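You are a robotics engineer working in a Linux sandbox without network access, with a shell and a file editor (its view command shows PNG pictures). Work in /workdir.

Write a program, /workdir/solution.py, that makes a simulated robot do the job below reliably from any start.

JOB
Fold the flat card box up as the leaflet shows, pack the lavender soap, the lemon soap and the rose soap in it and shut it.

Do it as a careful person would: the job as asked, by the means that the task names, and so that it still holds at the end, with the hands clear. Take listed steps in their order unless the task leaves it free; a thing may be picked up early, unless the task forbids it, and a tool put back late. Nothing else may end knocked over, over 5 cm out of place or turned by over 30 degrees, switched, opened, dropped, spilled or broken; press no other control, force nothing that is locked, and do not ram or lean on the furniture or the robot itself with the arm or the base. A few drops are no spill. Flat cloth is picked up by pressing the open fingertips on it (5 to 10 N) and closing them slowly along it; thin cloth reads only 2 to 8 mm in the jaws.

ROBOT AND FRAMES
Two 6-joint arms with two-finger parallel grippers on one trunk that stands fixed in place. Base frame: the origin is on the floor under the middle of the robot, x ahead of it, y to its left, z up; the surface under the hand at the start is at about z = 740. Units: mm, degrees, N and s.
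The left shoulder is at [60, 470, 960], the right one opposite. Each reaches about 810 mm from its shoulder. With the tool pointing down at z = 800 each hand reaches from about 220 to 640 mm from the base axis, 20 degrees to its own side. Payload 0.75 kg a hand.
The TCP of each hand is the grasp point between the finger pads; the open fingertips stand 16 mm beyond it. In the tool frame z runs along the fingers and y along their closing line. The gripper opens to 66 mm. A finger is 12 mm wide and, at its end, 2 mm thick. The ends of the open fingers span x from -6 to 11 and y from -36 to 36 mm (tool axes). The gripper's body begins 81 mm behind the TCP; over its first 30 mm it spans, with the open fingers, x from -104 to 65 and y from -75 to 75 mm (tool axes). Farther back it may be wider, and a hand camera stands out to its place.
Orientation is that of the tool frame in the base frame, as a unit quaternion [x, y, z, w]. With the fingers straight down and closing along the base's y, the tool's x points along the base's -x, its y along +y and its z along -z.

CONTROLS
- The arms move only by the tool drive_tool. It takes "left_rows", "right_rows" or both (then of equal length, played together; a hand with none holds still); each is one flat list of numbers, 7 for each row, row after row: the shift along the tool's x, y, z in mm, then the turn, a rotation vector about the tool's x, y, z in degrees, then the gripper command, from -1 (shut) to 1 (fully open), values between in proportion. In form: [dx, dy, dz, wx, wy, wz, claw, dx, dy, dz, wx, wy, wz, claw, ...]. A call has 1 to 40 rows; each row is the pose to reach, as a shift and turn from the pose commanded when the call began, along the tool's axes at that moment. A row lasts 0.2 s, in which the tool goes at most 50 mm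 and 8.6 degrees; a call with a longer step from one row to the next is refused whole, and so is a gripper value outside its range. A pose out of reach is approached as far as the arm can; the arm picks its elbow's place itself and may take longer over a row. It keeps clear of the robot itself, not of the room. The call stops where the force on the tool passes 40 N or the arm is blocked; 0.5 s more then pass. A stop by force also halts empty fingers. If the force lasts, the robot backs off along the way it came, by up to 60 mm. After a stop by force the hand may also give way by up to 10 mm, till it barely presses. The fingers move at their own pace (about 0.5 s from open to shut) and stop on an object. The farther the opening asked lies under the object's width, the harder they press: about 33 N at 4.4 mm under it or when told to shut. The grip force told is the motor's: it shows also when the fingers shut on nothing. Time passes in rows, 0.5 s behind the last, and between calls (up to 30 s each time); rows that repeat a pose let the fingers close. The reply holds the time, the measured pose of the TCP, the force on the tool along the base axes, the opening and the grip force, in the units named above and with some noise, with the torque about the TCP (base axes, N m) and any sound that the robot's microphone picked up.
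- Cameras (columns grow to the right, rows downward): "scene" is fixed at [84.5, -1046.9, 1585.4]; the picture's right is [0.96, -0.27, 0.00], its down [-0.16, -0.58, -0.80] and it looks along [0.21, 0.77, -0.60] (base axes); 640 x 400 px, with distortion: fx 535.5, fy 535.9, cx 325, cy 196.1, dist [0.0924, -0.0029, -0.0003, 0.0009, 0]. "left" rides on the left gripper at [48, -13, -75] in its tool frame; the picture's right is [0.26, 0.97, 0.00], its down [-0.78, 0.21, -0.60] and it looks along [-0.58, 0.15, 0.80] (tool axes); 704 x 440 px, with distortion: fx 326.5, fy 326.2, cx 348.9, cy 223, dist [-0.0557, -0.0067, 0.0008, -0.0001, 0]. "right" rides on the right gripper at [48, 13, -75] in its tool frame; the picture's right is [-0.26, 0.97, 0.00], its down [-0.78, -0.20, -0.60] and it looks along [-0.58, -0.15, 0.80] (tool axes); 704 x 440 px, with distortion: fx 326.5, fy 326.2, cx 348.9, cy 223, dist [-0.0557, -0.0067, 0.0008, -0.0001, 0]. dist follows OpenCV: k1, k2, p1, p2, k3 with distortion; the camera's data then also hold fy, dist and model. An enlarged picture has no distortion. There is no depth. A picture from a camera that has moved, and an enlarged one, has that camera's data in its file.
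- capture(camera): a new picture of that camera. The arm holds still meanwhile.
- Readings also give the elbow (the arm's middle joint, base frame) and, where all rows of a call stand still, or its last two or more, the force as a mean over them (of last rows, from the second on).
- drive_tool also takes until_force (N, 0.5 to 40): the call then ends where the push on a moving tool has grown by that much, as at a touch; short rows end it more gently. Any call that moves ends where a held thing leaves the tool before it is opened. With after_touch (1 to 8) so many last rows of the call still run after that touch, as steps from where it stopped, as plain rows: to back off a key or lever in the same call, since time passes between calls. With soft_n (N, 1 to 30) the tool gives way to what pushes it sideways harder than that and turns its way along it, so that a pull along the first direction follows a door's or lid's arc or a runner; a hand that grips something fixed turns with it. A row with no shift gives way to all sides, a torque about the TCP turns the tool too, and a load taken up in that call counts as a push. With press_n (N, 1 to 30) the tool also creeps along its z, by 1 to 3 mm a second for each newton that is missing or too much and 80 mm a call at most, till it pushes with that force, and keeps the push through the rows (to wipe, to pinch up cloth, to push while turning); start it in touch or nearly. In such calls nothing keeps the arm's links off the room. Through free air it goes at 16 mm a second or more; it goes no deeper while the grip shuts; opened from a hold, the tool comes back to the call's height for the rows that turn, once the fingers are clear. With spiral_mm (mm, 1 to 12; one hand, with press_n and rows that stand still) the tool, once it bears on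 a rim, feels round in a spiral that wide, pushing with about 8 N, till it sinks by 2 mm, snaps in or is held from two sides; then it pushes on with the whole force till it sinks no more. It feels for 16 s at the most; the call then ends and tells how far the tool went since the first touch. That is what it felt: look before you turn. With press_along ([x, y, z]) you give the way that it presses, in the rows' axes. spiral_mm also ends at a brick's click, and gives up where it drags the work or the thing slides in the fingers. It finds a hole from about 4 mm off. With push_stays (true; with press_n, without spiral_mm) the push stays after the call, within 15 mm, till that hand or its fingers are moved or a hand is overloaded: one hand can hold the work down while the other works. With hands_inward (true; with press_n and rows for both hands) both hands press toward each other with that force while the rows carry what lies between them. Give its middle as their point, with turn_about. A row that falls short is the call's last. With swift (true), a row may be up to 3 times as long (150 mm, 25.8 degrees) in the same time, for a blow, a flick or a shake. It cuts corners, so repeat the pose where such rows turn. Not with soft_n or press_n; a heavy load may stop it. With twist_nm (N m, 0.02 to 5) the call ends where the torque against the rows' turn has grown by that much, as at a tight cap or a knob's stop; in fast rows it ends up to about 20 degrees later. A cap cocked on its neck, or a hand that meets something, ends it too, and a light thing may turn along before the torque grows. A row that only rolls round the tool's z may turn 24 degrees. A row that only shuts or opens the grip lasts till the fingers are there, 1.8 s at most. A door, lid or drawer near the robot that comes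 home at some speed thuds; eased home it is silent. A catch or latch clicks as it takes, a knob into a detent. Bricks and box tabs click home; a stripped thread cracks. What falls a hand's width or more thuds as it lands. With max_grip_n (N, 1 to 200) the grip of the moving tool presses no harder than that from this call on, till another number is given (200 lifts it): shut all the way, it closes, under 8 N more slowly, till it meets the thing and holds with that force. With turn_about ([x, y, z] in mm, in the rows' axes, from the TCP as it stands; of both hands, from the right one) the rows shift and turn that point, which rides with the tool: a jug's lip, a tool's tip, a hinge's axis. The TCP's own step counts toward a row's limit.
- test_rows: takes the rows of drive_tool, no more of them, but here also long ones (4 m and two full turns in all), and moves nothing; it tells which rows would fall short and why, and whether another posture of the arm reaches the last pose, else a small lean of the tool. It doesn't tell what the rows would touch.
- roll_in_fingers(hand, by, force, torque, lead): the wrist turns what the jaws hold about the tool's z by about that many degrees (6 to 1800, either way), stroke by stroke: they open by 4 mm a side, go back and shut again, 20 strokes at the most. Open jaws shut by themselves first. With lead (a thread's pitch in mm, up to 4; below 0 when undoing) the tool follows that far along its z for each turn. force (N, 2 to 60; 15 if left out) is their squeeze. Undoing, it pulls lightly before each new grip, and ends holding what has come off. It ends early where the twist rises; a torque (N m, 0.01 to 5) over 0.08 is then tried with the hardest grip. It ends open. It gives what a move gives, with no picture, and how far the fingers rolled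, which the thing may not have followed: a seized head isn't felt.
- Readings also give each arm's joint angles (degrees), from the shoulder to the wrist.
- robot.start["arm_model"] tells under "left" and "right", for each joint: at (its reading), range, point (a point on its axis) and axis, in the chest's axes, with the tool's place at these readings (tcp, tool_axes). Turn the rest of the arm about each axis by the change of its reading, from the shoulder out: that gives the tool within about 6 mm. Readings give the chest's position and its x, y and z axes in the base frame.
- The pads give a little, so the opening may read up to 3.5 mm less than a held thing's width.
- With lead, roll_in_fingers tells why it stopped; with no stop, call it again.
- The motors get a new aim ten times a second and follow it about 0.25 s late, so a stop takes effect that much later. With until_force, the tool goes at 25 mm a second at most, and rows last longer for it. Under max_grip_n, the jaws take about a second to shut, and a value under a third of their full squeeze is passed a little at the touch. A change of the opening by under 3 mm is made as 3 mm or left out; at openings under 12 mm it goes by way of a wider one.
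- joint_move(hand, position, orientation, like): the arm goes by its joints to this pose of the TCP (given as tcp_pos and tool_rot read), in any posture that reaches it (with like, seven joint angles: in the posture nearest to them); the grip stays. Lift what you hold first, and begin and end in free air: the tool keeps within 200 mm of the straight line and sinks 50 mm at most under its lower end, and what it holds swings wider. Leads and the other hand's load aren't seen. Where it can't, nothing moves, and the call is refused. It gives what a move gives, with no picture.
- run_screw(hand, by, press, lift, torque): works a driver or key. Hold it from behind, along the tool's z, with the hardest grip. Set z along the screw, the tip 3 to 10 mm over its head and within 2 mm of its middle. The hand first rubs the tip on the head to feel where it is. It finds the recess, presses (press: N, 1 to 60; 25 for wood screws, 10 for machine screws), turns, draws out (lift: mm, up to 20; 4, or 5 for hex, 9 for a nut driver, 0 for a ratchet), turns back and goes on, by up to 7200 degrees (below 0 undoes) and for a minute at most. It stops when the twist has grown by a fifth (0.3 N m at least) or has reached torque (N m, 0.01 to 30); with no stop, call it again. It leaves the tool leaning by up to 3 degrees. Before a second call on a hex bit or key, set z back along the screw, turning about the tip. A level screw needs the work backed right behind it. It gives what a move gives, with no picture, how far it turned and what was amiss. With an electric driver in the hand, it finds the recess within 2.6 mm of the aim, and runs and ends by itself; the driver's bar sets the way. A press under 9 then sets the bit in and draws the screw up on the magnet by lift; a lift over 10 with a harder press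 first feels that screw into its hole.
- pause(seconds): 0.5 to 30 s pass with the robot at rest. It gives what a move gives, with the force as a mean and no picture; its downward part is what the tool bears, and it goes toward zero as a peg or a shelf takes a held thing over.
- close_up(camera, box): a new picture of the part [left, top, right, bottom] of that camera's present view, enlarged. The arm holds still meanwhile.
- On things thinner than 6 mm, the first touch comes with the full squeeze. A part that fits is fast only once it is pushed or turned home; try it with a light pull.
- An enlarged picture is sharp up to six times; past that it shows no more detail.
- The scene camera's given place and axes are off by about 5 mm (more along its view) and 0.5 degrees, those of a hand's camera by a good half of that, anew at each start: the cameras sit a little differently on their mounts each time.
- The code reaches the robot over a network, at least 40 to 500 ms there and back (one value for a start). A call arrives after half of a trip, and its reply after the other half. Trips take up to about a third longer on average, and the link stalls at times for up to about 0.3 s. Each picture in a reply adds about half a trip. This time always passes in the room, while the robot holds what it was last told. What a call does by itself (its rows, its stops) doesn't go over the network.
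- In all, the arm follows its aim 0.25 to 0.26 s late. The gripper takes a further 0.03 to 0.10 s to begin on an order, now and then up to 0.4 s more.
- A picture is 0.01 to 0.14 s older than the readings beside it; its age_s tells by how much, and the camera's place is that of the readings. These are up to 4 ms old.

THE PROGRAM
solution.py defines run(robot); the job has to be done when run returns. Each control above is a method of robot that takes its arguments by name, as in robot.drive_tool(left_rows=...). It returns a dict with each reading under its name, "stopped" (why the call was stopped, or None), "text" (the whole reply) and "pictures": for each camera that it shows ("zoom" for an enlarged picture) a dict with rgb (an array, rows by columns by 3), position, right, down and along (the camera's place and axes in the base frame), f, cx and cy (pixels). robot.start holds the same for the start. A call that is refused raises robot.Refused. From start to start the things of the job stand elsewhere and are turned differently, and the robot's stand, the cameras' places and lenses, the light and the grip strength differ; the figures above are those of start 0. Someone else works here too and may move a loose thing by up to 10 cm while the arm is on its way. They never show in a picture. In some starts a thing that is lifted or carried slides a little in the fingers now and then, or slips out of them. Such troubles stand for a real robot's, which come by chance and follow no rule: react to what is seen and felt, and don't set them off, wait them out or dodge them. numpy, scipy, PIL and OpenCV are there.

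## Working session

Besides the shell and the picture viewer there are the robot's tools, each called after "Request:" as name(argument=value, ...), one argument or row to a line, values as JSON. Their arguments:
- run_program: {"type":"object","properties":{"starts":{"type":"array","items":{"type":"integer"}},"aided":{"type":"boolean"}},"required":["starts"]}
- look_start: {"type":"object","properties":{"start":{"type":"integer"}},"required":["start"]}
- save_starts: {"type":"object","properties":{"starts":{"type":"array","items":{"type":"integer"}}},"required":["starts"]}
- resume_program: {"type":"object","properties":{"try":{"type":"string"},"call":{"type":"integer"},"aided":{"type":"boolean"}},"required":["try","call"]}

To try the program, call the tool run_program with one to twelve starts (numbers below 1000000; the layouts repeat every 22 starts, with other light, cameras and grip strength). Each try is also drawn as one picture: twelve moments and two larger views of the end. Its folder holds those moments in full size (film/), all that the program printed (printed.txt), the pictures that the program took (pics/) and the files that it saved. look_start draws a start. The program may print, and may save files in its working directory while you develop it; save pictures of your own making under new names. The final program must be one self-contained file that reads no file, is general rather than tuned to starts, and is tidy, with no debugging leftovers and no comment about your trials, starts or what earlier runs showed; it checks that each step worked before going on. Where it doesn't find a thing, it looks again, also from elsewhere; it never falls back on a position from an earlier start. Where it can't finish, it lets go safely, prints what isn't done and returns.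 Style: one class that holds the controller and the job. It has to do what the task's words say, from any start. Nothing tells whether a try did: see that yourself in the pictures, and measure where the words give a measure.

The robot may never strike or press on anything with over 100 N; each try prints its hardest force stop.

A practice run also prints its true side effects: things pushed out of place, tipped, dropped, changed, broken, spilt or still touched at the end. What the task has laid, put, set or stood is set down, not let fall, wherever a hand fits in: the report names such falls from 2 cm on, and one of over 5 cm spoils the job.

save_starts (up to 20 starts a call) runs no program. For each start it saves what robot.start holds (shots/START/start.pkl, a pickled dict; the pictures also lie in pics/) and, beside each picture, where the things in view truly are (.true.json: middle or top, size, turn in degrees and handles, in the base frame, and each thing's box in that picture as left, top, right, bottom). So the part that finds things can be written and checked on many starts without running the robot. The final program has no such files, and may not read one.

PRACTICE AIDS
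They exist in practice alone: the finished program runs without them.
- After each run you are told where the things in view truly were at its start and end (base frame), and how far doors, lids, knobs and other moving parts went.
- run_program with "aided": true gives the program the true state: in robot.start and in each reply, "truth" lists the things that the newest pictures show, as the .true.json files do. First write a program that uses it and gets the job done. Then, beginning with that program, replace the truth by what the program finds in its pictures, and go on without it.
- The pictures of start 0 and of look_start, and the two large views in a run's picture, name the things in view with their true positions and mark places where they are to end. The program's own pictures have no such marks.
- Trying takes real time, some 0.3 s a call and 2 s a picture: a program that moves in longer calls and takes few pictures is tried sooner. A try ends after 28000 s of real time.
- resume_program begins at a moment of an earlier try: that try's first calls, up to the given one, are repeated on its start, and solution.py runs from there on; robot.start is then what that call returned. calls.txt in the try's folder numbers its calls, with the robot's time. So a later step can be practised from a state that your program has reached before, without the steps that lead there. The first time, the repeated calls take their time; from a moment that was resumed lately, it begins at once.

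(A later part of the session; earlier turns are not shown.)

```bash
cd /workdir && wc -l src/*.py && cat build.sh && cat solution.py
```

```text
  234 src/1_geo.py
  324 src/2_ctl.py
  245 src/3_vis.py
  266 src/4_plan.py
  163 src/5_fold.py
   84 src/6_move.py
  210 src/7_pack.py
   31 src/8_shut.py
  140 src/9_job.py
 1697 total
#!/bin/bash
cd /workdir; cat src/*.py > sol.py; python3 -c "import sol"
import sys; sys.path.insert(0,'/workdir')
from devrun import *
from wr import wrench
def spare(j,h,key,q2):
    P=j.box@key.pose; tip=apply(P,TIP); A=shift(*tip)@rz(heading(tip-SHOULDER[h]))
    C=A@ry(np.linspace(-9,9,181))@inv(A)@P; i=np.nanargmin(abs(j.ik(h,C)[:,1]-q2))
    print('tilt %.1f'%(i/10-9),end=' '); return key._replace(pose=inv(j.box)@C[i])
def job(j):
    name='side-'; ears=['front ear-','back ear-']
    p=j.arrange(j.any_plan,[Step(j.wall_options(name,156,90,14,5.5),[name,*ears],[name])])
    h=p.hand
    def show():
        dq,F,res=wrench(j,h,j.commanded[h]); print(j.tr([name],p=(-100,0,10),w=300),j.tip(h),'q',j.joints[h][1:3],'dq',dq[1:3],'F',F@j.box[:3,:3])
    j.perform(p._replace(keys=p.keys[:2]))
    for mode in (0,1,2):
        print('mode',mode)
        j.follow(h,p.keys[2:6]); q2=j.wanted(h)[1]; show()
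        for n,k in enumerate(p.keys[6:10]):
            j.follow(h,[spare(j,h,k,q2+(mode-1)*.25*(n+1)) if mode else k]); show()
        j.follow(h,p.keys[10:13]+p.keys[1:2]); show()
        if j.true.get('right side',0)>4: break
def run(robot): go(robot,'070_start138/2',job)
```

```bash
cd /workdir && cat src/1_geo.py src/2_ctl.py
```

```text
"""Folds a flat card box as its leaflet shows, packs three soaps in it and shuts it.

Poses are 4 x 4 matrices in mm, angles are in degrees. The box's own frame lies under the middle
of its floor, with y toward the front wall and z up.
"""
import heapq
import re
from collections import namedtuple
from contextlib import suppress
from functools import partial
from itertools import product

import cv2
import numpy as np
from scipy.ndimage import distance_transform_edt, map_coordinates
from scipy.optimize import least_squares
from scipy.spatial.transform import Rotation


def rotation(axis, degrees):
    c, s = np.cos(np.radians(degrees)), np.sin(np.radians(degrees))
    i, j = (axis + 1) % 3, (axis + 2) % 3
    m = np.zeros(np.shape(degrees) + (4, 4))
    m[..., 3, 3] = m[..., axis, axis] = 1
    m[..., i, i] = m[..., j, j] = c
    m[..., j, i], m[..., i, j] = s, -s
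    return m


def rx(degrees):
    return rotation(0, degrees)


def ry(degrees):
    return rotation(1, degrees)


def rz(degrees):
    return rotation(2, degrees)


def shift(x, y, z):
    m = np.eye(4)
    m[:3, 3] = x, y, z
    return m


inv = np.linalg.inv


def apply(pose, points):
    return np.asarray(points, float) @ np.swapaxes(pose[..., :3, :3], -1, -2) + (
        pose[..., None, :3, 3] if np.ndim(points) > 1 else pose[..., :3, 3])


def unit(v):
    return v / (np.linalg.norm(v, axis=-1, keepdims=True) + 1e-9)


def to_vector(pose):
    """A pose as shift and rotation vector."""
    return np.r_[pose[:3, 3], Rotation.from_matrix(pose[:3, :3]).as_rotvec(degrees=True)]


def to_pose(vector):
    pose = shift(*vector[:3])
    pose[:3, :3] = cv2.Rodrigues(np.radians(vector[3:6]))[0]
    return pose


def blend(a, b, t):
    return a @ to_pose(t * to_vector(inv(a) @ b))


def heading(v):
    return np.degrees(np.arctan2(v[..., 1], v[..., 0]))


def pointing(azimuth, tilt, roll):
    """The tool's orientation when it points down, tilted toward an azimuth."""
    return rz(azimuth) @ ry(180 - tilt) @ rz(roll)


def distance_map(blocked):
    """Each square's distance from the blocked ones, below zero among them."""
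    return (distance_transform_edt(~blocked) - distance_transform_edt(blocked)) * CELL


# The arms.
HANDS = ('left', 'right')
OTHER = {'left': 'right', 'right': 'left'}
SIGN = {'left': -1, 'right': 1}
SHOULDER = {'left': np.array([60, 470, 960.]), 'right': np.array([60, -470, 960.])}
UPPER_ARM, FOREARM, WRIST = (59.55, 0, 300), 300, 199.7
JOINT_MIN = np.array([-175, -104, 2, -175, -105, -175.])
JOINT_MAX = np.array([175, 70, 178, 175, 126, 175.])
JOINT_FRICTION = np.array([.23, .75, .55, .2, .2, .4])      # degrees by which a joint trails
JOINT_STIFFNESS = np.array([1.33, 4.3, 3.7, 1.05, 1.25, .5])  # N m per degree
PLATE_FRONT, PLATE_BOTTOM, PLATE_TOP = 171, 773, 833        # the plate that carries the arms
TIP = np.array([2.5, 0, 16.])                               # between the fingertips, tool frame
OPEN = 66.

# Spheres (x, y, z, radius) that fill a finger and the rest of a hand, in the tool frame.
FINGER = np.array([(2.5, 1.5, 12, 4), (-.5, 3.5, 5, 4.5), (5.5, 3.5, 5, 4.5), (-3, 6, -5, 6), (7, 6, -5, 6),
                   (-6, 9, -16, 8), (9, 9, -16, 8), (-10, 12, -28, 10), (12, 12, -28, 10),
                   (-14, 15, -42, 12), (15, 15, -42, 12), (-17, 16, -58, 13), (17, 16, -58, 13)])
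PALM = np.array([(x, y, -90, 18) for x in (-7, 7) for y in (-61, -37, -12, 12, 37, 61)]
                + [(55, -13, -86, 18), (55, 13, -86, 18), (32, 0, -103, 22), (-92, 0, -118, 35),
                   (-52, 0, -122, 24), (-4, -14, -115, 33), (-4, 14, -115, 33)])
CUFF = np.array([(0, 0, z, 38) for z in (-152, -180, -205)])
FINGERS = np.stack([FINGER, FINGER * [1, -1, 1, 1]], 1).reshape(-1, 4)
SLEEVE = np.array([(0, 0, z, 36) for z in range(0, FOREARM, 45)])      # in the forearm's frame
ARM = np.array([(0, 0, 190, 42), (0, 0, 245, 42), (0, 0, 300, 42)])     # in the upper arm's frame
RADII = np.vstack([FINGERS, PALM, CUFF, SLEEVE, ARM])[:, 3]

# The table, and a map of it in small squares.
TABLE, TALLEST, CELL = 740., 280., 5.
MAP = np.stack(np.meshgrid(np.arange(-100, 900, CELL), np.arange(-800, 800, CELL), TABLE, indexing='ij'), -1)[:, :, 0]

# The card: each panel with its parent, its hinge's middle, the heading from the hinge to the
# panel's far edge, and its outline, all as they lie in the flat blank.
CARD = 3.
Panel = namedtuple('Panel', 'parent hinge heading outline')


def both_halves(half):
    return half + [(-x, y) for x, y in reversed(half)]


def mirrored_pair(name, parent, hinge, head, outline):
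    return {name + end: Panel(parent and parent.replace('*', end), (s * hinge[0], hinge[1]),
                              90 + s * (head - 90), [(s * x, y) for x, y in outline[::s]])
            for end, s in (('+', 1), ('-', -1))}


PANELS = {
    'floor': Panel(None, (0, 0), 0, both_halves([(91.5, -96.5), (91.5, 96.5)])),
    **mirrored_pair('side', 'floor', (91.5, 0), 0, [(91.5, -93), (139.2, -93), (139.2, 93), (91.5, 93)]),
    **mirrored_pair('front ear', 'side*', (115, 93), 90,
                    [(94.3, 93), (137.3, 93), (137.3, 133.3), (127.2, 153.2), (94.3, 153.2)]),
    **mirrored_pair('back ear', 'side*', (115, -93.5), -90,
                    [(94.3, -148), (127.3, -148), (137.3, -128), (137.3, -93), (94.3, -93)]),
    'front wall': Panel('floor', (0, 96.5), 90, both_halves([(92.5, 96.5), (92.5, 144.5)])),
    'wall top': Panel('front wall', (0, 144.5), 90, both_halves([(88.7, 144.5), (88.5, 151.5)])),
    'inner wall': Panel('wall top', (0, 151.5), 90, both_halves([
        (88.4, 151.5), (85.9, 197.3), (67.7, 197.3), (66, 200.3), (34, 200.3), (32.3, 197.3)])),
    'back wall': Panel('floor', (0, -96.5), -90, both_halves([(91.3, -145), (91.3, -96.5)])),
    'lid': Panel('back wall', (0, -145), -90, both_halves([(87.5, -327), (87.5, -145)])),
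    **mirrored_pair('wing', 'lid', (87.3, -240), 0,
                    [(87.5, -319.8), (126.7, -304.8), (126.7, -194.5), (121.8, -184), (116.1, -174),
                     (110, -165), (103, -157.2), (95, -151.9), (87.5, -150.3)]),
    'flap': Panel('lid', (0, -327), -90, both_halves([(70.3, -366.6), (81.5, -327)])),
}
NAMES = list(PANELS)
# A hinge's frame has x toward the panel's far edge and y along the crease.
HINGE = {n: shift(*p.hinge, CARD / 2) @ rz(p.heading) for n, p in PANELS.items()}
LOCAL = {n: apply(inv(HINGE[n]), [(x, y, CARD / 2) for x, y in p.outline]) for n, p in PANELS.items()}
LENGTH = {n: LOCAL[n][:, 0].max() for n in NAMES}
EXTENT = np.array([[LOCAL[n].min(0), LOCAL[n].max(0)] for n in NAMES])
LINK = {n: inv(HINGE[p.parent]) @ HINGE[n] for n, p in PANELS.items() if p.parent}
# Panels that hang on one another, and how much each crease bends while the first stays below ELASTIC degrees.
CHAINS = {'front wall': {'front wall': 1, 'wall top': .9, 'inner wall': .85},
          'back wall': {'back wall': 1, 'lid': .85, 'flap': .2}}
SIDES, WINGS, FRONT = ['side+', 'side-'], ['wing+', 'wing-'], list(CHAINS['front wall'])
EARS = ['front ear+', 'front ear-', 'back ear+', 'back ear-']
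LID = ['back wall', 'lid', *WINGS, 'flap']
ELASTIC = 12.
INNER_EDGE = 45.8       # the inner wall's length beside its tabs
SINGLE, DOUBLE = (1, 6), (6.5, 12.5)    # the jaws' opening on one panel and on the rolled front wall
FLOOR_SPOTS = list(product(range(-60, 61, 30), repeat=2))
FLAT_SPOTS = FLOOR_SPOTS + list(product(range(-60, 61, 30), (-120, 120, 165)))


def rim_samples():
    """Points along the panels' edges: panel number, point, direction along the edge and out of it."""
    found = []
    for number, name in enumerate(NAMES):
        for a, b in zip(LOCAL[name], np.roll(LOCAL[name], -1, 0)):
            along = unit(b - a)
            found += [(number, a + along * t, along, np.cross(along, [0, 0, 1]))
                      for t in np.arange(2.5, np.linalg.norm(b - a) - 2, 4)]
    return [np.array(column) for column in zip(*found)]


RIM_PANEL, RIM_POINT, RIM_ALONG, RIM_OUT = rim_samples()

# The soaps: their size, the board's thickness, their places in the box, and the colour of their ends
# against their white band: the hue, as a heading in the plane of red over green and blue over green,
# how far it may be off, and how much darker (as a logarithm) the ends may be.
SOAP, BOARD, LIFT = np.array([75, 46, 22.]), 10., 65.
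SLOTS = [shift(x, y, CARD + SOAP[2]) @ rz(turn) for x, y, turn in (
    (35, -39, 90), (-35, -39, 90), (0, 40, 0), (-35, 36, 90), (35, 36, 90), (0, 36, 90), (0, -39, 90), (0, -42, 0))]
HUES = {'lavender': (58, 28, -.85), 'lemon': (-87, 19, -.5), 'rose': (8, 34, -.55)}

# A picture without distortion, its camera, and its pixels sorted by colour.
View = namedtuple('View', 'rgb lens pose warmth table card')
# A waypoint: the tool's pose, the opening, and the force that the fingertips are to exert.
Way = namedtuple('Way', 'pose gap force', defaults=[(0., 0., 0.)])
# A waypoint in the box's frame, with its speed (none: a rest), the hinges' angles there, the
# direction in which a lag is to be made up by more force, the limit of the jaws' squeeze, the angle
# by which the other hand tips the box forward meanwhile, whether that hand still holds the box, and
# the range in which the jaws' opening has to lie.
Key = namedtuple('Key', 'pose gap force speed angles track squeeze tip held grip',
                 defaults=[(0., 0., 0.), 60., {}, None, 200., 0., True, None])
# A step: its optional lists of keys, each with the spots to hold the floor at (none: the box is held
# by a wall), the panels that move, and the hinges whose angles are in doubt if it fails.
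Step = namedtuple('Step', 'options moving hinges')
# One way of doing a step: the working hand and its keys, and how the other hand holds the card.
Plan = namedtuple('Plan', 'margin hand keys hold pinch hinges', defaults=[0., None, None, None, False, ()])
UP = np.array([0, 0, 1.])


def tip_at(point, orientation, gap=0., finger=0):
    """The tool's pose that puts one fingertip (+1 or -1), or the spot between them, at a point."""
    pose = orientation.copy()
    pose[..., :3, 3] = point - orientation[..., :3, :3] @ (TIP + [0, finger * gap / 2, 0])
    return pose


# Ways to grip a soap, tilted along it and leaning across it, and how awkward each is.
GRIPS, GRIP_EFFORTS = map(np.array, zip(*[
    (rz(end) @ tip_at([0, 0, 6.5 + abs(lean) / 4 - SOAP[2]], rx(lean) @ pointing(0, tilt, flip)), tilt + 3 * abs(lean))
    for tilt, lean, end, flip in product((0, 14, 25, 34), (0, 7, -7, 13, -13), (0, 180), (0, 180))]))
STEEP, BACKED = GRIPS[GRIP_EFFORTS == 0], shift(0, 0, -65)


class Trouble(Exception):
    """A step could not be made as planned."""


class NoPath(Trouble):
    """A hand cannot get to where it is wanted."""


class BoxPacker:
    """The controller of the two arms and the job."""

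    def __init__(self, robot):
        self.robot = robot
        self.joints = {}                                    # as read
        self.clicks = 0                                     # heard so far
        self.read(robot.start)
        self.offset = {h: np.zeros(6) for h in HANDS}       # true joint angles less those read
        self.mount0 = {h: inv(self.fk(h, self.joints[h])) @ self.camera_pose(robot.start['pictures'][h])
                       for h in HANDS}
        self.mount = dict(self.mount0)
        self.optics = {h: (self.lens(robot.start['pictures'][h]), robot.start['pictures'][h]['rgb'].shape[1::-1])
                       for h in HANDS}
        self.aim = dict(self.joints)                        # where the joints are wanted
        self.commanded = {h: self.fk(h, self.joints[h]) for h in HANDS}
        self.unsure = set()                                 # hands whose commanded pose a stop has changed
        self.slip = {h: np.zeros(6) for h in HANDS}         # which way each joint moved last
        self.gap = {h: OPEN for h in HANDS}
        self.force = {h: np.zeros(3) for h in HANDS}
        self.holding = {}                                   # the poses in which hands hold the card
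        self.pinching = dict.fromkeys(HANDS, False)         # whether they do so by a wall
        self.box = shift(0, 0, TABLE)
        self.angles = dict.fromkeys(NAMES, 0.)
        self.watched = False                                # whether it was seen since it was last free or worked on
        self.looker = 'left'                                # the hand that saw it last
        self.folded = set()                                 # the ears and wings that are done
        self.doubtful = ()                                  # the hinges that are being worked on
        self.top = self.room = self.tall = None             # maps of the distance from the table's edge and things on it
        self.lean = np.zeros(3)                             # how far the leaflet recedes for each mm of height
        self.soaps = {}                                     # the poses of their tops, as last seen
        self.packed = {}                                    # the same in the box's frame, once they lie in it
        self.load = None                                    # the hand that holds a soap, and where it took it
        self.order = list(HUES)
        self.again = 0                                      # how often the present step has failed
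        self.random = np.random.default_rng(0)

    # ------------------------------------------------------------------ kinematics

    @staticmethod
    def links(hand, q):
        """The frames of the six joints and of the tool."""
        s = SIGN[hand]
        frames = [shift(*SHOULDER[hand]) @ rz(s * q[..., 0])]
        for step in (ry(q[..., 1]), shift(*UPPER_ARM) @ ry(q[..., 2]), shift(0, 0, FOREARM) @ rz(s * q[..., 3]),
                     ry(q[..., 4]), rz(s * q[..., 5]), shift(0, 0, WRIST)):
            frames.append(frames[-1] @ step)
        return frames

    def fk(self, hand, q):
        return self.links(hand, q)[-1]

    @staticmethod
    def ik(hand, pose):
        """Joint angles with the elbow up and the wrist bent down; NaN where out of reach."""
        s, upper = SIGN[hand], np.linalg.norm(UPPER_ARM)
        wrist = pose[..., :3, 3] - pose[..., :3, 2] * WRIST - SHOULDER[hand]
        cos = ((wrist ** 2).sum(-1) - upper ** 2 - FOREARM ** 2) / (2 * upper * FOREARM)
        bend = np.arccos(np.where(abs(cos) <= 1, cos, np.nan))
        crank = np.arctan2(UPPER_ARM[0], UPPER_ARM[2])
        q2 = np.degrees(np.arctan2(np.hypot(wrist[..., 0], wrist[..., 1]), wrist[..., 2]) - crank
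                        - np.arctan2(FOREARM * np.sin(bend), upper + FOREARM * np.cos(bend)))
        q3 = np.degrees(bend + crank)
        w = ry(-q2 - q3) @ rz(-heading(wrist)) @ pose
        return np.stack([s * heading(wrist), q2, q3, s * heading(w[..., :2, 2]),
                         np.degrees(np.arccos(np.clip(w[..., 2, 2], -1, 1))),
                         s * heading(w[..., 2, :2] * [-1, 1])], -1)

    def yielding(self, hand, q, force):
        """How far the soft joints give under a force that the fingertips exert."""
        frames, s = self.links(hand, q), SIGN[hand]
        axes = np.stack([k * f[..., :3, i] for f, i, k in zip(frames, (2, 1, 1, 2, 1, 2), (s, 1, 1, s, 1, s))], -2)
        arms = apply(frames[-1], TIP)[..., None, :] - np.stack([f[..., :3, 3] for f in frames[:6]], -2)
        return (np.cross(axes, arms) * np.asarray(force)[..., None, :]).sum(-1) / 1000 / JOINT_STIFFNESS

    @staticmethod
    def sag(q):
        return np.array([0, -.43 - np.sin(np.radians(q[1] + 11.2)), -.55, 0, 0, 0])

    def tool(self, hand):
        """Where the tool truly is."""
        return self.fk(hand, self.joints[hand] + self.offset[hand])

    def wanted(self, hand):
        return self.aim[hand] + self.offset[hand]

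    # ------------------------------------------------------------------ driving the arms

    def read(self, reply):
        self.reply = reply
        self.clicks += reply.get('heard', '').count('click')
        for hand in HANDS:
            coarse = np.delete(np.array(reply[hand + '_joint angles'], float), 2)
            pose = shift(*reply[hand + '_tcp_pos'])
            pose[:3, :3] = Rotation.from_quat(reply[hand + '_tool_rot']).as_matrix()
            fine = self.ik(hand, pose)
            self.joints[hand] = fine if abs(fine - coarse).max() < 1 else coarse

    def settle(self, hand, q):
        """Commands true joint angles outright, so that the commanded pose is known again."""
        q = q - self.offset[hand]
        pose = self.fk(hand, q + self.sag(q))
        self.read(self.robot.joint_move(hand=hand, position=list(pose[:3, 3]), like=list(np.insert(q, 2, 0)),
                                        orientation=list(Rotation.from_matrix(pose[:3, :3]).as_quat())))
        self.commanded[hand], self.aim[hand], self.force[hand] = pose, q, np.zeros(3)
        self.slip[hand] = np.clip((q - self.joints[hand]) / JOINT_FRICTION, -1, 1)
        self.unsure.discard(hand)

    def move(self, paths, speed=60., turn=30., **options):
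        """Moves each hand in straight lines through its waypoints, all hands in step."""
        now = {h: Way(self.fk(h, self.wanted(h)), self.gap[h], self.force[h]) for h in paths}
        rows = []
        for k in range(max(map(len, paths.values()))):
            goal = {h: path[min(k, len(path) - 1)] for h, path in paths.items()}
            steps = 1
            for h in paths:
                d = to_vector(inv(now[h].pose) @ goal[h].pose)
                steps = max(steps, 5 * np.linalg.norm(d[:3]) / speed, 5 * np.linalg.norm(d[3:]) / turn,
                            abs(goal[h].gap - now[h].gap) / 20,
                            np.linalg.norm(np.subtract(goal[h].force, now[h].force)) / 2.5)
            for t in np.linspace(0, 1, int(np.ceil(steps - .01)) + 1)[1:]:
                rows.append({h: (self.ik(h, blend(now[h].pose, goal[h].pose, t)),
                                 now[h].gap + t * (goal[h].gap - now[h].gap),
                                 now[h].force + t * np.subtract(goal[h].force, now[h].force)) for h in paths})
            now = goal
        self.play(rows, **options)

    def play(self, rows, **options):
        """Drives through rows of (true joint angles, opening, force), making up for sag, friction and give."""
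        hands = list(rows[0])
        if not all(((q > JOINT_MIN) & (q < JOINT_MAX)).all() for row in rows for q, _, _ in row.values()):
            raise Trouble('a move is out of reach')
        goals = []
        for row in rows:
            goals.append({})
            for h, (true, self.gap[h], self.force[h]) in row.items():
                q = true - self.offset[h]
                self.slip[h] = np.clip(self.slip[h] + (q - self.aim[h]) / .08, -1, 1)
                self.aim[h] = q
                goals[-1][h] = self.fk(h, q + self.sag(q) + JOINT_FRICTION * self.slip[h]
                                       + self.yielding(h, true, self.force[h])), self.gap[h]
        while goals:
            goals = self.drive(goals, options)

    def drive(self, goals, options):
        """Sends as many rows of (commanded pose, opening) as one call takes, and returns the others."""
        hands, last, rows = list(goals[0]), self.commanded, []
        for goal in goals:
            d = np.array([to_vector(inv(last[h]) @ goal[h][0]) for h in hands])
            parts = int(max(np.linalg.norm(d[:, :3], axis=1).max() / 48, np.linalg.norm(d[:, 3:], axis=1).max() / 8.3))
            rows += [{h: (blend(last[h], goal[h][0], t), goal[h][1]) for h in hands}
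                     for t in np.linspace(0, 1, parts + 2)[1:]]
            last = {h: goal[h][0] for h in hands}
        flat = {h + '_rows': [round(float(v), 4) for row in rows[:40] for v in
                              (*to_vector(inv(self.commanded[h]) @ row[h][0]), np.clip(2 * row[h][1] / OPEN - 1, -1, 1))]
                for h in hands}
        self.read(self.robot.drive_tool(**flat, **options))
        why = self.reply['stopped'] or next((v for k, v in self.reply.items() if 'out of reach' in k), None)
        if not why:
            self.commanded.update({h: rows[:40][-1][h][0] for h in hands})
            return rows[40:]
        self.commanded.update({h: self.fk(h, self.joints[h] + .7 * self.sag(self.joints[h])) for h in hands})
        self.unsure.update(hands)
        if slipped := re.search(r'row (\d+).*left the tool', why):
            return rows[int(slipped[1]):] or rows[-1:]
        for h in hands:
            self.aim[h], self.force[h] = self.joints[h], np.zeros(3)
        raise Trouble(why)

    # ------------------------------------------------------------------ keeping clear

    def panel_frames(self, box=None, **angles):
        """Each panel's frame: its hinge's frame, turned with the panel."""
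        angles = {**self.angles, **angles}
        frames = {'floor': (self.box if box is None else box) @ HINGE['floor']}
        for name in NAMES[1:]:
            frames[name] = frames[PANELS[name].parent] @ LINK[name] @ ry(-angles[name])
        return frames

    def spheres(self, hand, q, gap):
        """Centres and radii of spheres that fill an arm: fingers, palm, then the links."""
        frames = self.links(hand, q)
        own = np.vstack([FINGERS, PALM, CUFF])
        spread = np.zeros((len(own), 3))
        spread[:len(FINGERS), 1] = np.sign(FINGERS[:, 1]) / 2
        centres = apply(frames[-1], own[:, :3] + spread * np.asarray(gap)[..., None, None])
        return np.concatenate([centres, apply(frames[2], SLEEVE[:, :3]), apply(frames[1], ARM[:, :3])], -2), RADII

    def off_robot(self, hand, q):
        """How far an arm keeps from the robot's plate and its own shoulder, truly and as the robot reckons."""
        centres, radii = self.spheres(hand, np.array([q, q - self.offset[hand]]), OPEN)
        ahead = centres[..., 0] - PLATE_FRONT
        above = np.maximum(centres[..., 2] - PLATE_TOP, PLATE_BOTTOM - centres[..., 2])
        plate = np.hypot(np.maximum(ahead, 0), np.maximum(above, 0)) + np.minimum(np.maximum(ahead, above), 0)
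        plate[1] -= 4
        shoulder = np.linalg.norm(centres - np.clip(centres, SHOULDER[hand] - 130 * UP, SHOULDER[hand]), axis=-1) - 90
        return (np.minimum(plate, shoulder) - radii).min((0, -1))

    def clearance(self, hand, q, gap, panels=None, tips=0):
        """How far an arm keeps from the robot, the table, things on it and the given panels.

        So many spheres at the fingers' ends may touch the table and the panels."""
        centres, radii = self.spheres(hand, q, gap)
        height = centres[..., 2] - self.box[2, 3]
        room = np.max([self.lookup(self.tall, centres), self.lookup(self.tall, centres - height[..., None] * self.lean),
                       height - TALLEST], axis=0)
        room[..., tips:] = np.minimum(room, height)[..., tips:]
        for pose in self.soaps.values():
            room[..., tips:] = np.minimum(room, self.off_soap(pose, centres))[..., tips:]
        for name, frame in (panels or {}).items():
            local, (low, high) = apply(inv(frame), centres[..., tips:, :]), EXTENT[NAMES.index(name)]
            room[..., tips:] = np.minimum(room[..., tips:], np.linalg.norm(
                local - np.clip(local, low, high), axis=-1) - CARD / 2)
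        return np.minimum((room - radii).min(-1), self.off_robot(hand, q))

    @staticmethod
    def off_soap(top, points):
        return np.linalg.norm(np.maximum(abs(apply(inv(top), points) + SOAP[2] / 2 * UP) - SOAP / 2, 0), axis=-1)

    @staticmethod
    def between(a, b, links_only=False):
        """The room between the spheres of two arms."""
        a, b = a.astype(np.float32), b.astype(np.float32)
        square = (a ** 2).sum(-1)[..., None] + (b ** 2).sum(-1)[..., None, :] - 2 * a @ np.swapaxes(b, -1, -2)
        room = np.sqrt(np.maximum(square, 0)) - (RADII + RADII[:, None]).astype(np.float32)
        if links_only:
            room[..., :len(FINGERS) + len(PALM), :len(FINGERS) + len(PALM)] = np.inf
        return room.min((-1, -2))

    def apart(self, hand, q, gap):
        """How far an arm keeps from the other one, truly and as the robot reckons."""
        other = OTHER[hand]
        true = self.between(self.spheres(hand, q, gap)[0], self.spheres(other, self.wanted(other), self.gap[other])[0])
        reckoned = self.between(self.spheres(hand, q - self.offset[hand], OPEN)[0],
                                self.spheres(other, self.ik(other, self.commanded[other]), OPEN)[0], links_only=True)
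        return np.fmin(true, reckoned + 6)

    @staticmethod
    def ease(q):
        """How far joint angles keep from their limits and from awkward postures, scaled to compare with mm."""
        low, high = np.array([-120, -90, 26, -140, 14, -172]), np.array([120, 68, 172, 140, 122, 172])
        return np.nan_to_num((np.minimum(q - low, high - q) * [2, 4, 1.5, 1, 1.2, 2]).min(-1), nan=-99)

    def travel(self, hand, way):
        """Takes a free hand to a waypoint by a path in joint space that touches nothing."""
        if hand in self.unsure:
            with suppress(self.robot.Refused):
                self.settle(hand, self.wanted(hand))
        panels, start, goal = self.panel_frames(), self.wanted(hand), self.ik(hand, way.pose)

        def room(q, gap):
            return np.minimum(self.clearance(hand, q, gap, panels), self.apart(hand, q, gap))

        if self.gap[hand] != way.gap and room(start, way.gap) < min(12, room(start, self.gap[hand]) - 1):
            gap = self.gap[hand]
        else:
            gap = way.gap
        ends = room(np.array([start, goal]), gap) - 3
        nodes = [start, goal, self.ik(hand, self.park_pose(hand))]
        for q, rise in product((start, goal), (50, 110, 200)):
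            nodes.append(self.ik(hand, shift(0, 0, rise) @ self.fk(hand, q)))
        nodes = np.array(nodes)
        nodes = np.vstack([nodes, nodes[self.random.integers(len(nodes), size=120)]
                           + self.random.normal(size=(120, 6)) * [15, 15, 15, 15, 15, 50]])
        usable = (self.ease(nodes) > 0) & (room(nodes, gap) > 20)
        usable[:2] = True
        nodes = nodes[usable]

        def free(a, b):
            q = np.linspace(nodes[a], nodes[b], int(abs(nodes[a] - nodes[b]).max() / 2) + 3)
            middles = self.fk(hand, q)[:, :3, 3]
            needed = np.min([end + np.linalg.norm(middles - self.fk(hand, nodes[i])[:3, 3], axis=1) / 8
                             for i, end in enumerate(ends)], axis=0)
            return (room(q, gap) > np.minimum(needed, 20)).all()

        def length(a, b):
            return np.linalg.norm((nodes[a] - nodes[b]) * [2, 2, 1.5, 1, 1, 1]) + 10

        queue, seen = [(0., 0., [0])], set()
        while queue:
            _, cost, path = heapq.heappop(queue)
            if path[-1] in seen or len(path) > 1 and not free(*path[-2:]):
                continue
            if path[-1] == 1:
                break
            seen.add(path[-1])
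            for n in set(range(len(nodes))) - seen:
                more = cost + length(path[-1], n)
                heapq.heappush(queue, (more + length(n, 1), more, path + [n]))
        else:
            raise NoPath(f'the {hand} hand finds no free path')
        rows = []
        for a, b in zip(nodes[path], nodes[path[1:]]):
            poses = self.fk(hand, np.linspace(a, b, 11))
            d = np.array([to_vector(step) for step in inv(poses[:-1]) @ poses[1:]])
            steps = max(np.linalg.norm(d[:, :3], axis=1).max() / 4.2, np.linalg.norm(d[:, 3:], axis=1).max() / .75)
            rows += [*np.linspace(a, b, int(steps) + 2)[1:], b]
        self.play([{hand: (q, gap, np.zeros(3))} for q in rows] + [{hand: (goal, way.gap, np.zeros(3))}])

    @staticmethod
    def park_pose(hand):
        return shift(340, -440 * SIGN[hand], 1060) @ pointing(10 * SIGN[hand], 0, 0)

    def park(self, *hands):
        """Takes hands out of the way, the higher one first; a free hand that bars the path goes too."""
        def leave(hand):
            if abs(self.wanted(hand) - self.ik(hand, self.park_pose(hand))).max() > 1:
                self.travel(hand, Way(self.park_pose(hand), self.gap[hand]))

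        for hand in sorted(hands, key=lambda hand: -self.tool(hand)[2, 3]):
            try:
                leave(hand)
            except NoPath:
                if OTHER[hand] in self.holding:
                    raise
                leave(OTHER[hand])
                leave(hand)

    @staticmethod
    def lookup(grid, points):
        """A map's values under points."""
        index = np.moveaxis(np.nan_to_num(points[..., :2] - MAP[0, 0, :2]), -1, 0) / CELL
        return map_coordinates(grid, index, order=1, mode='nearest')
```

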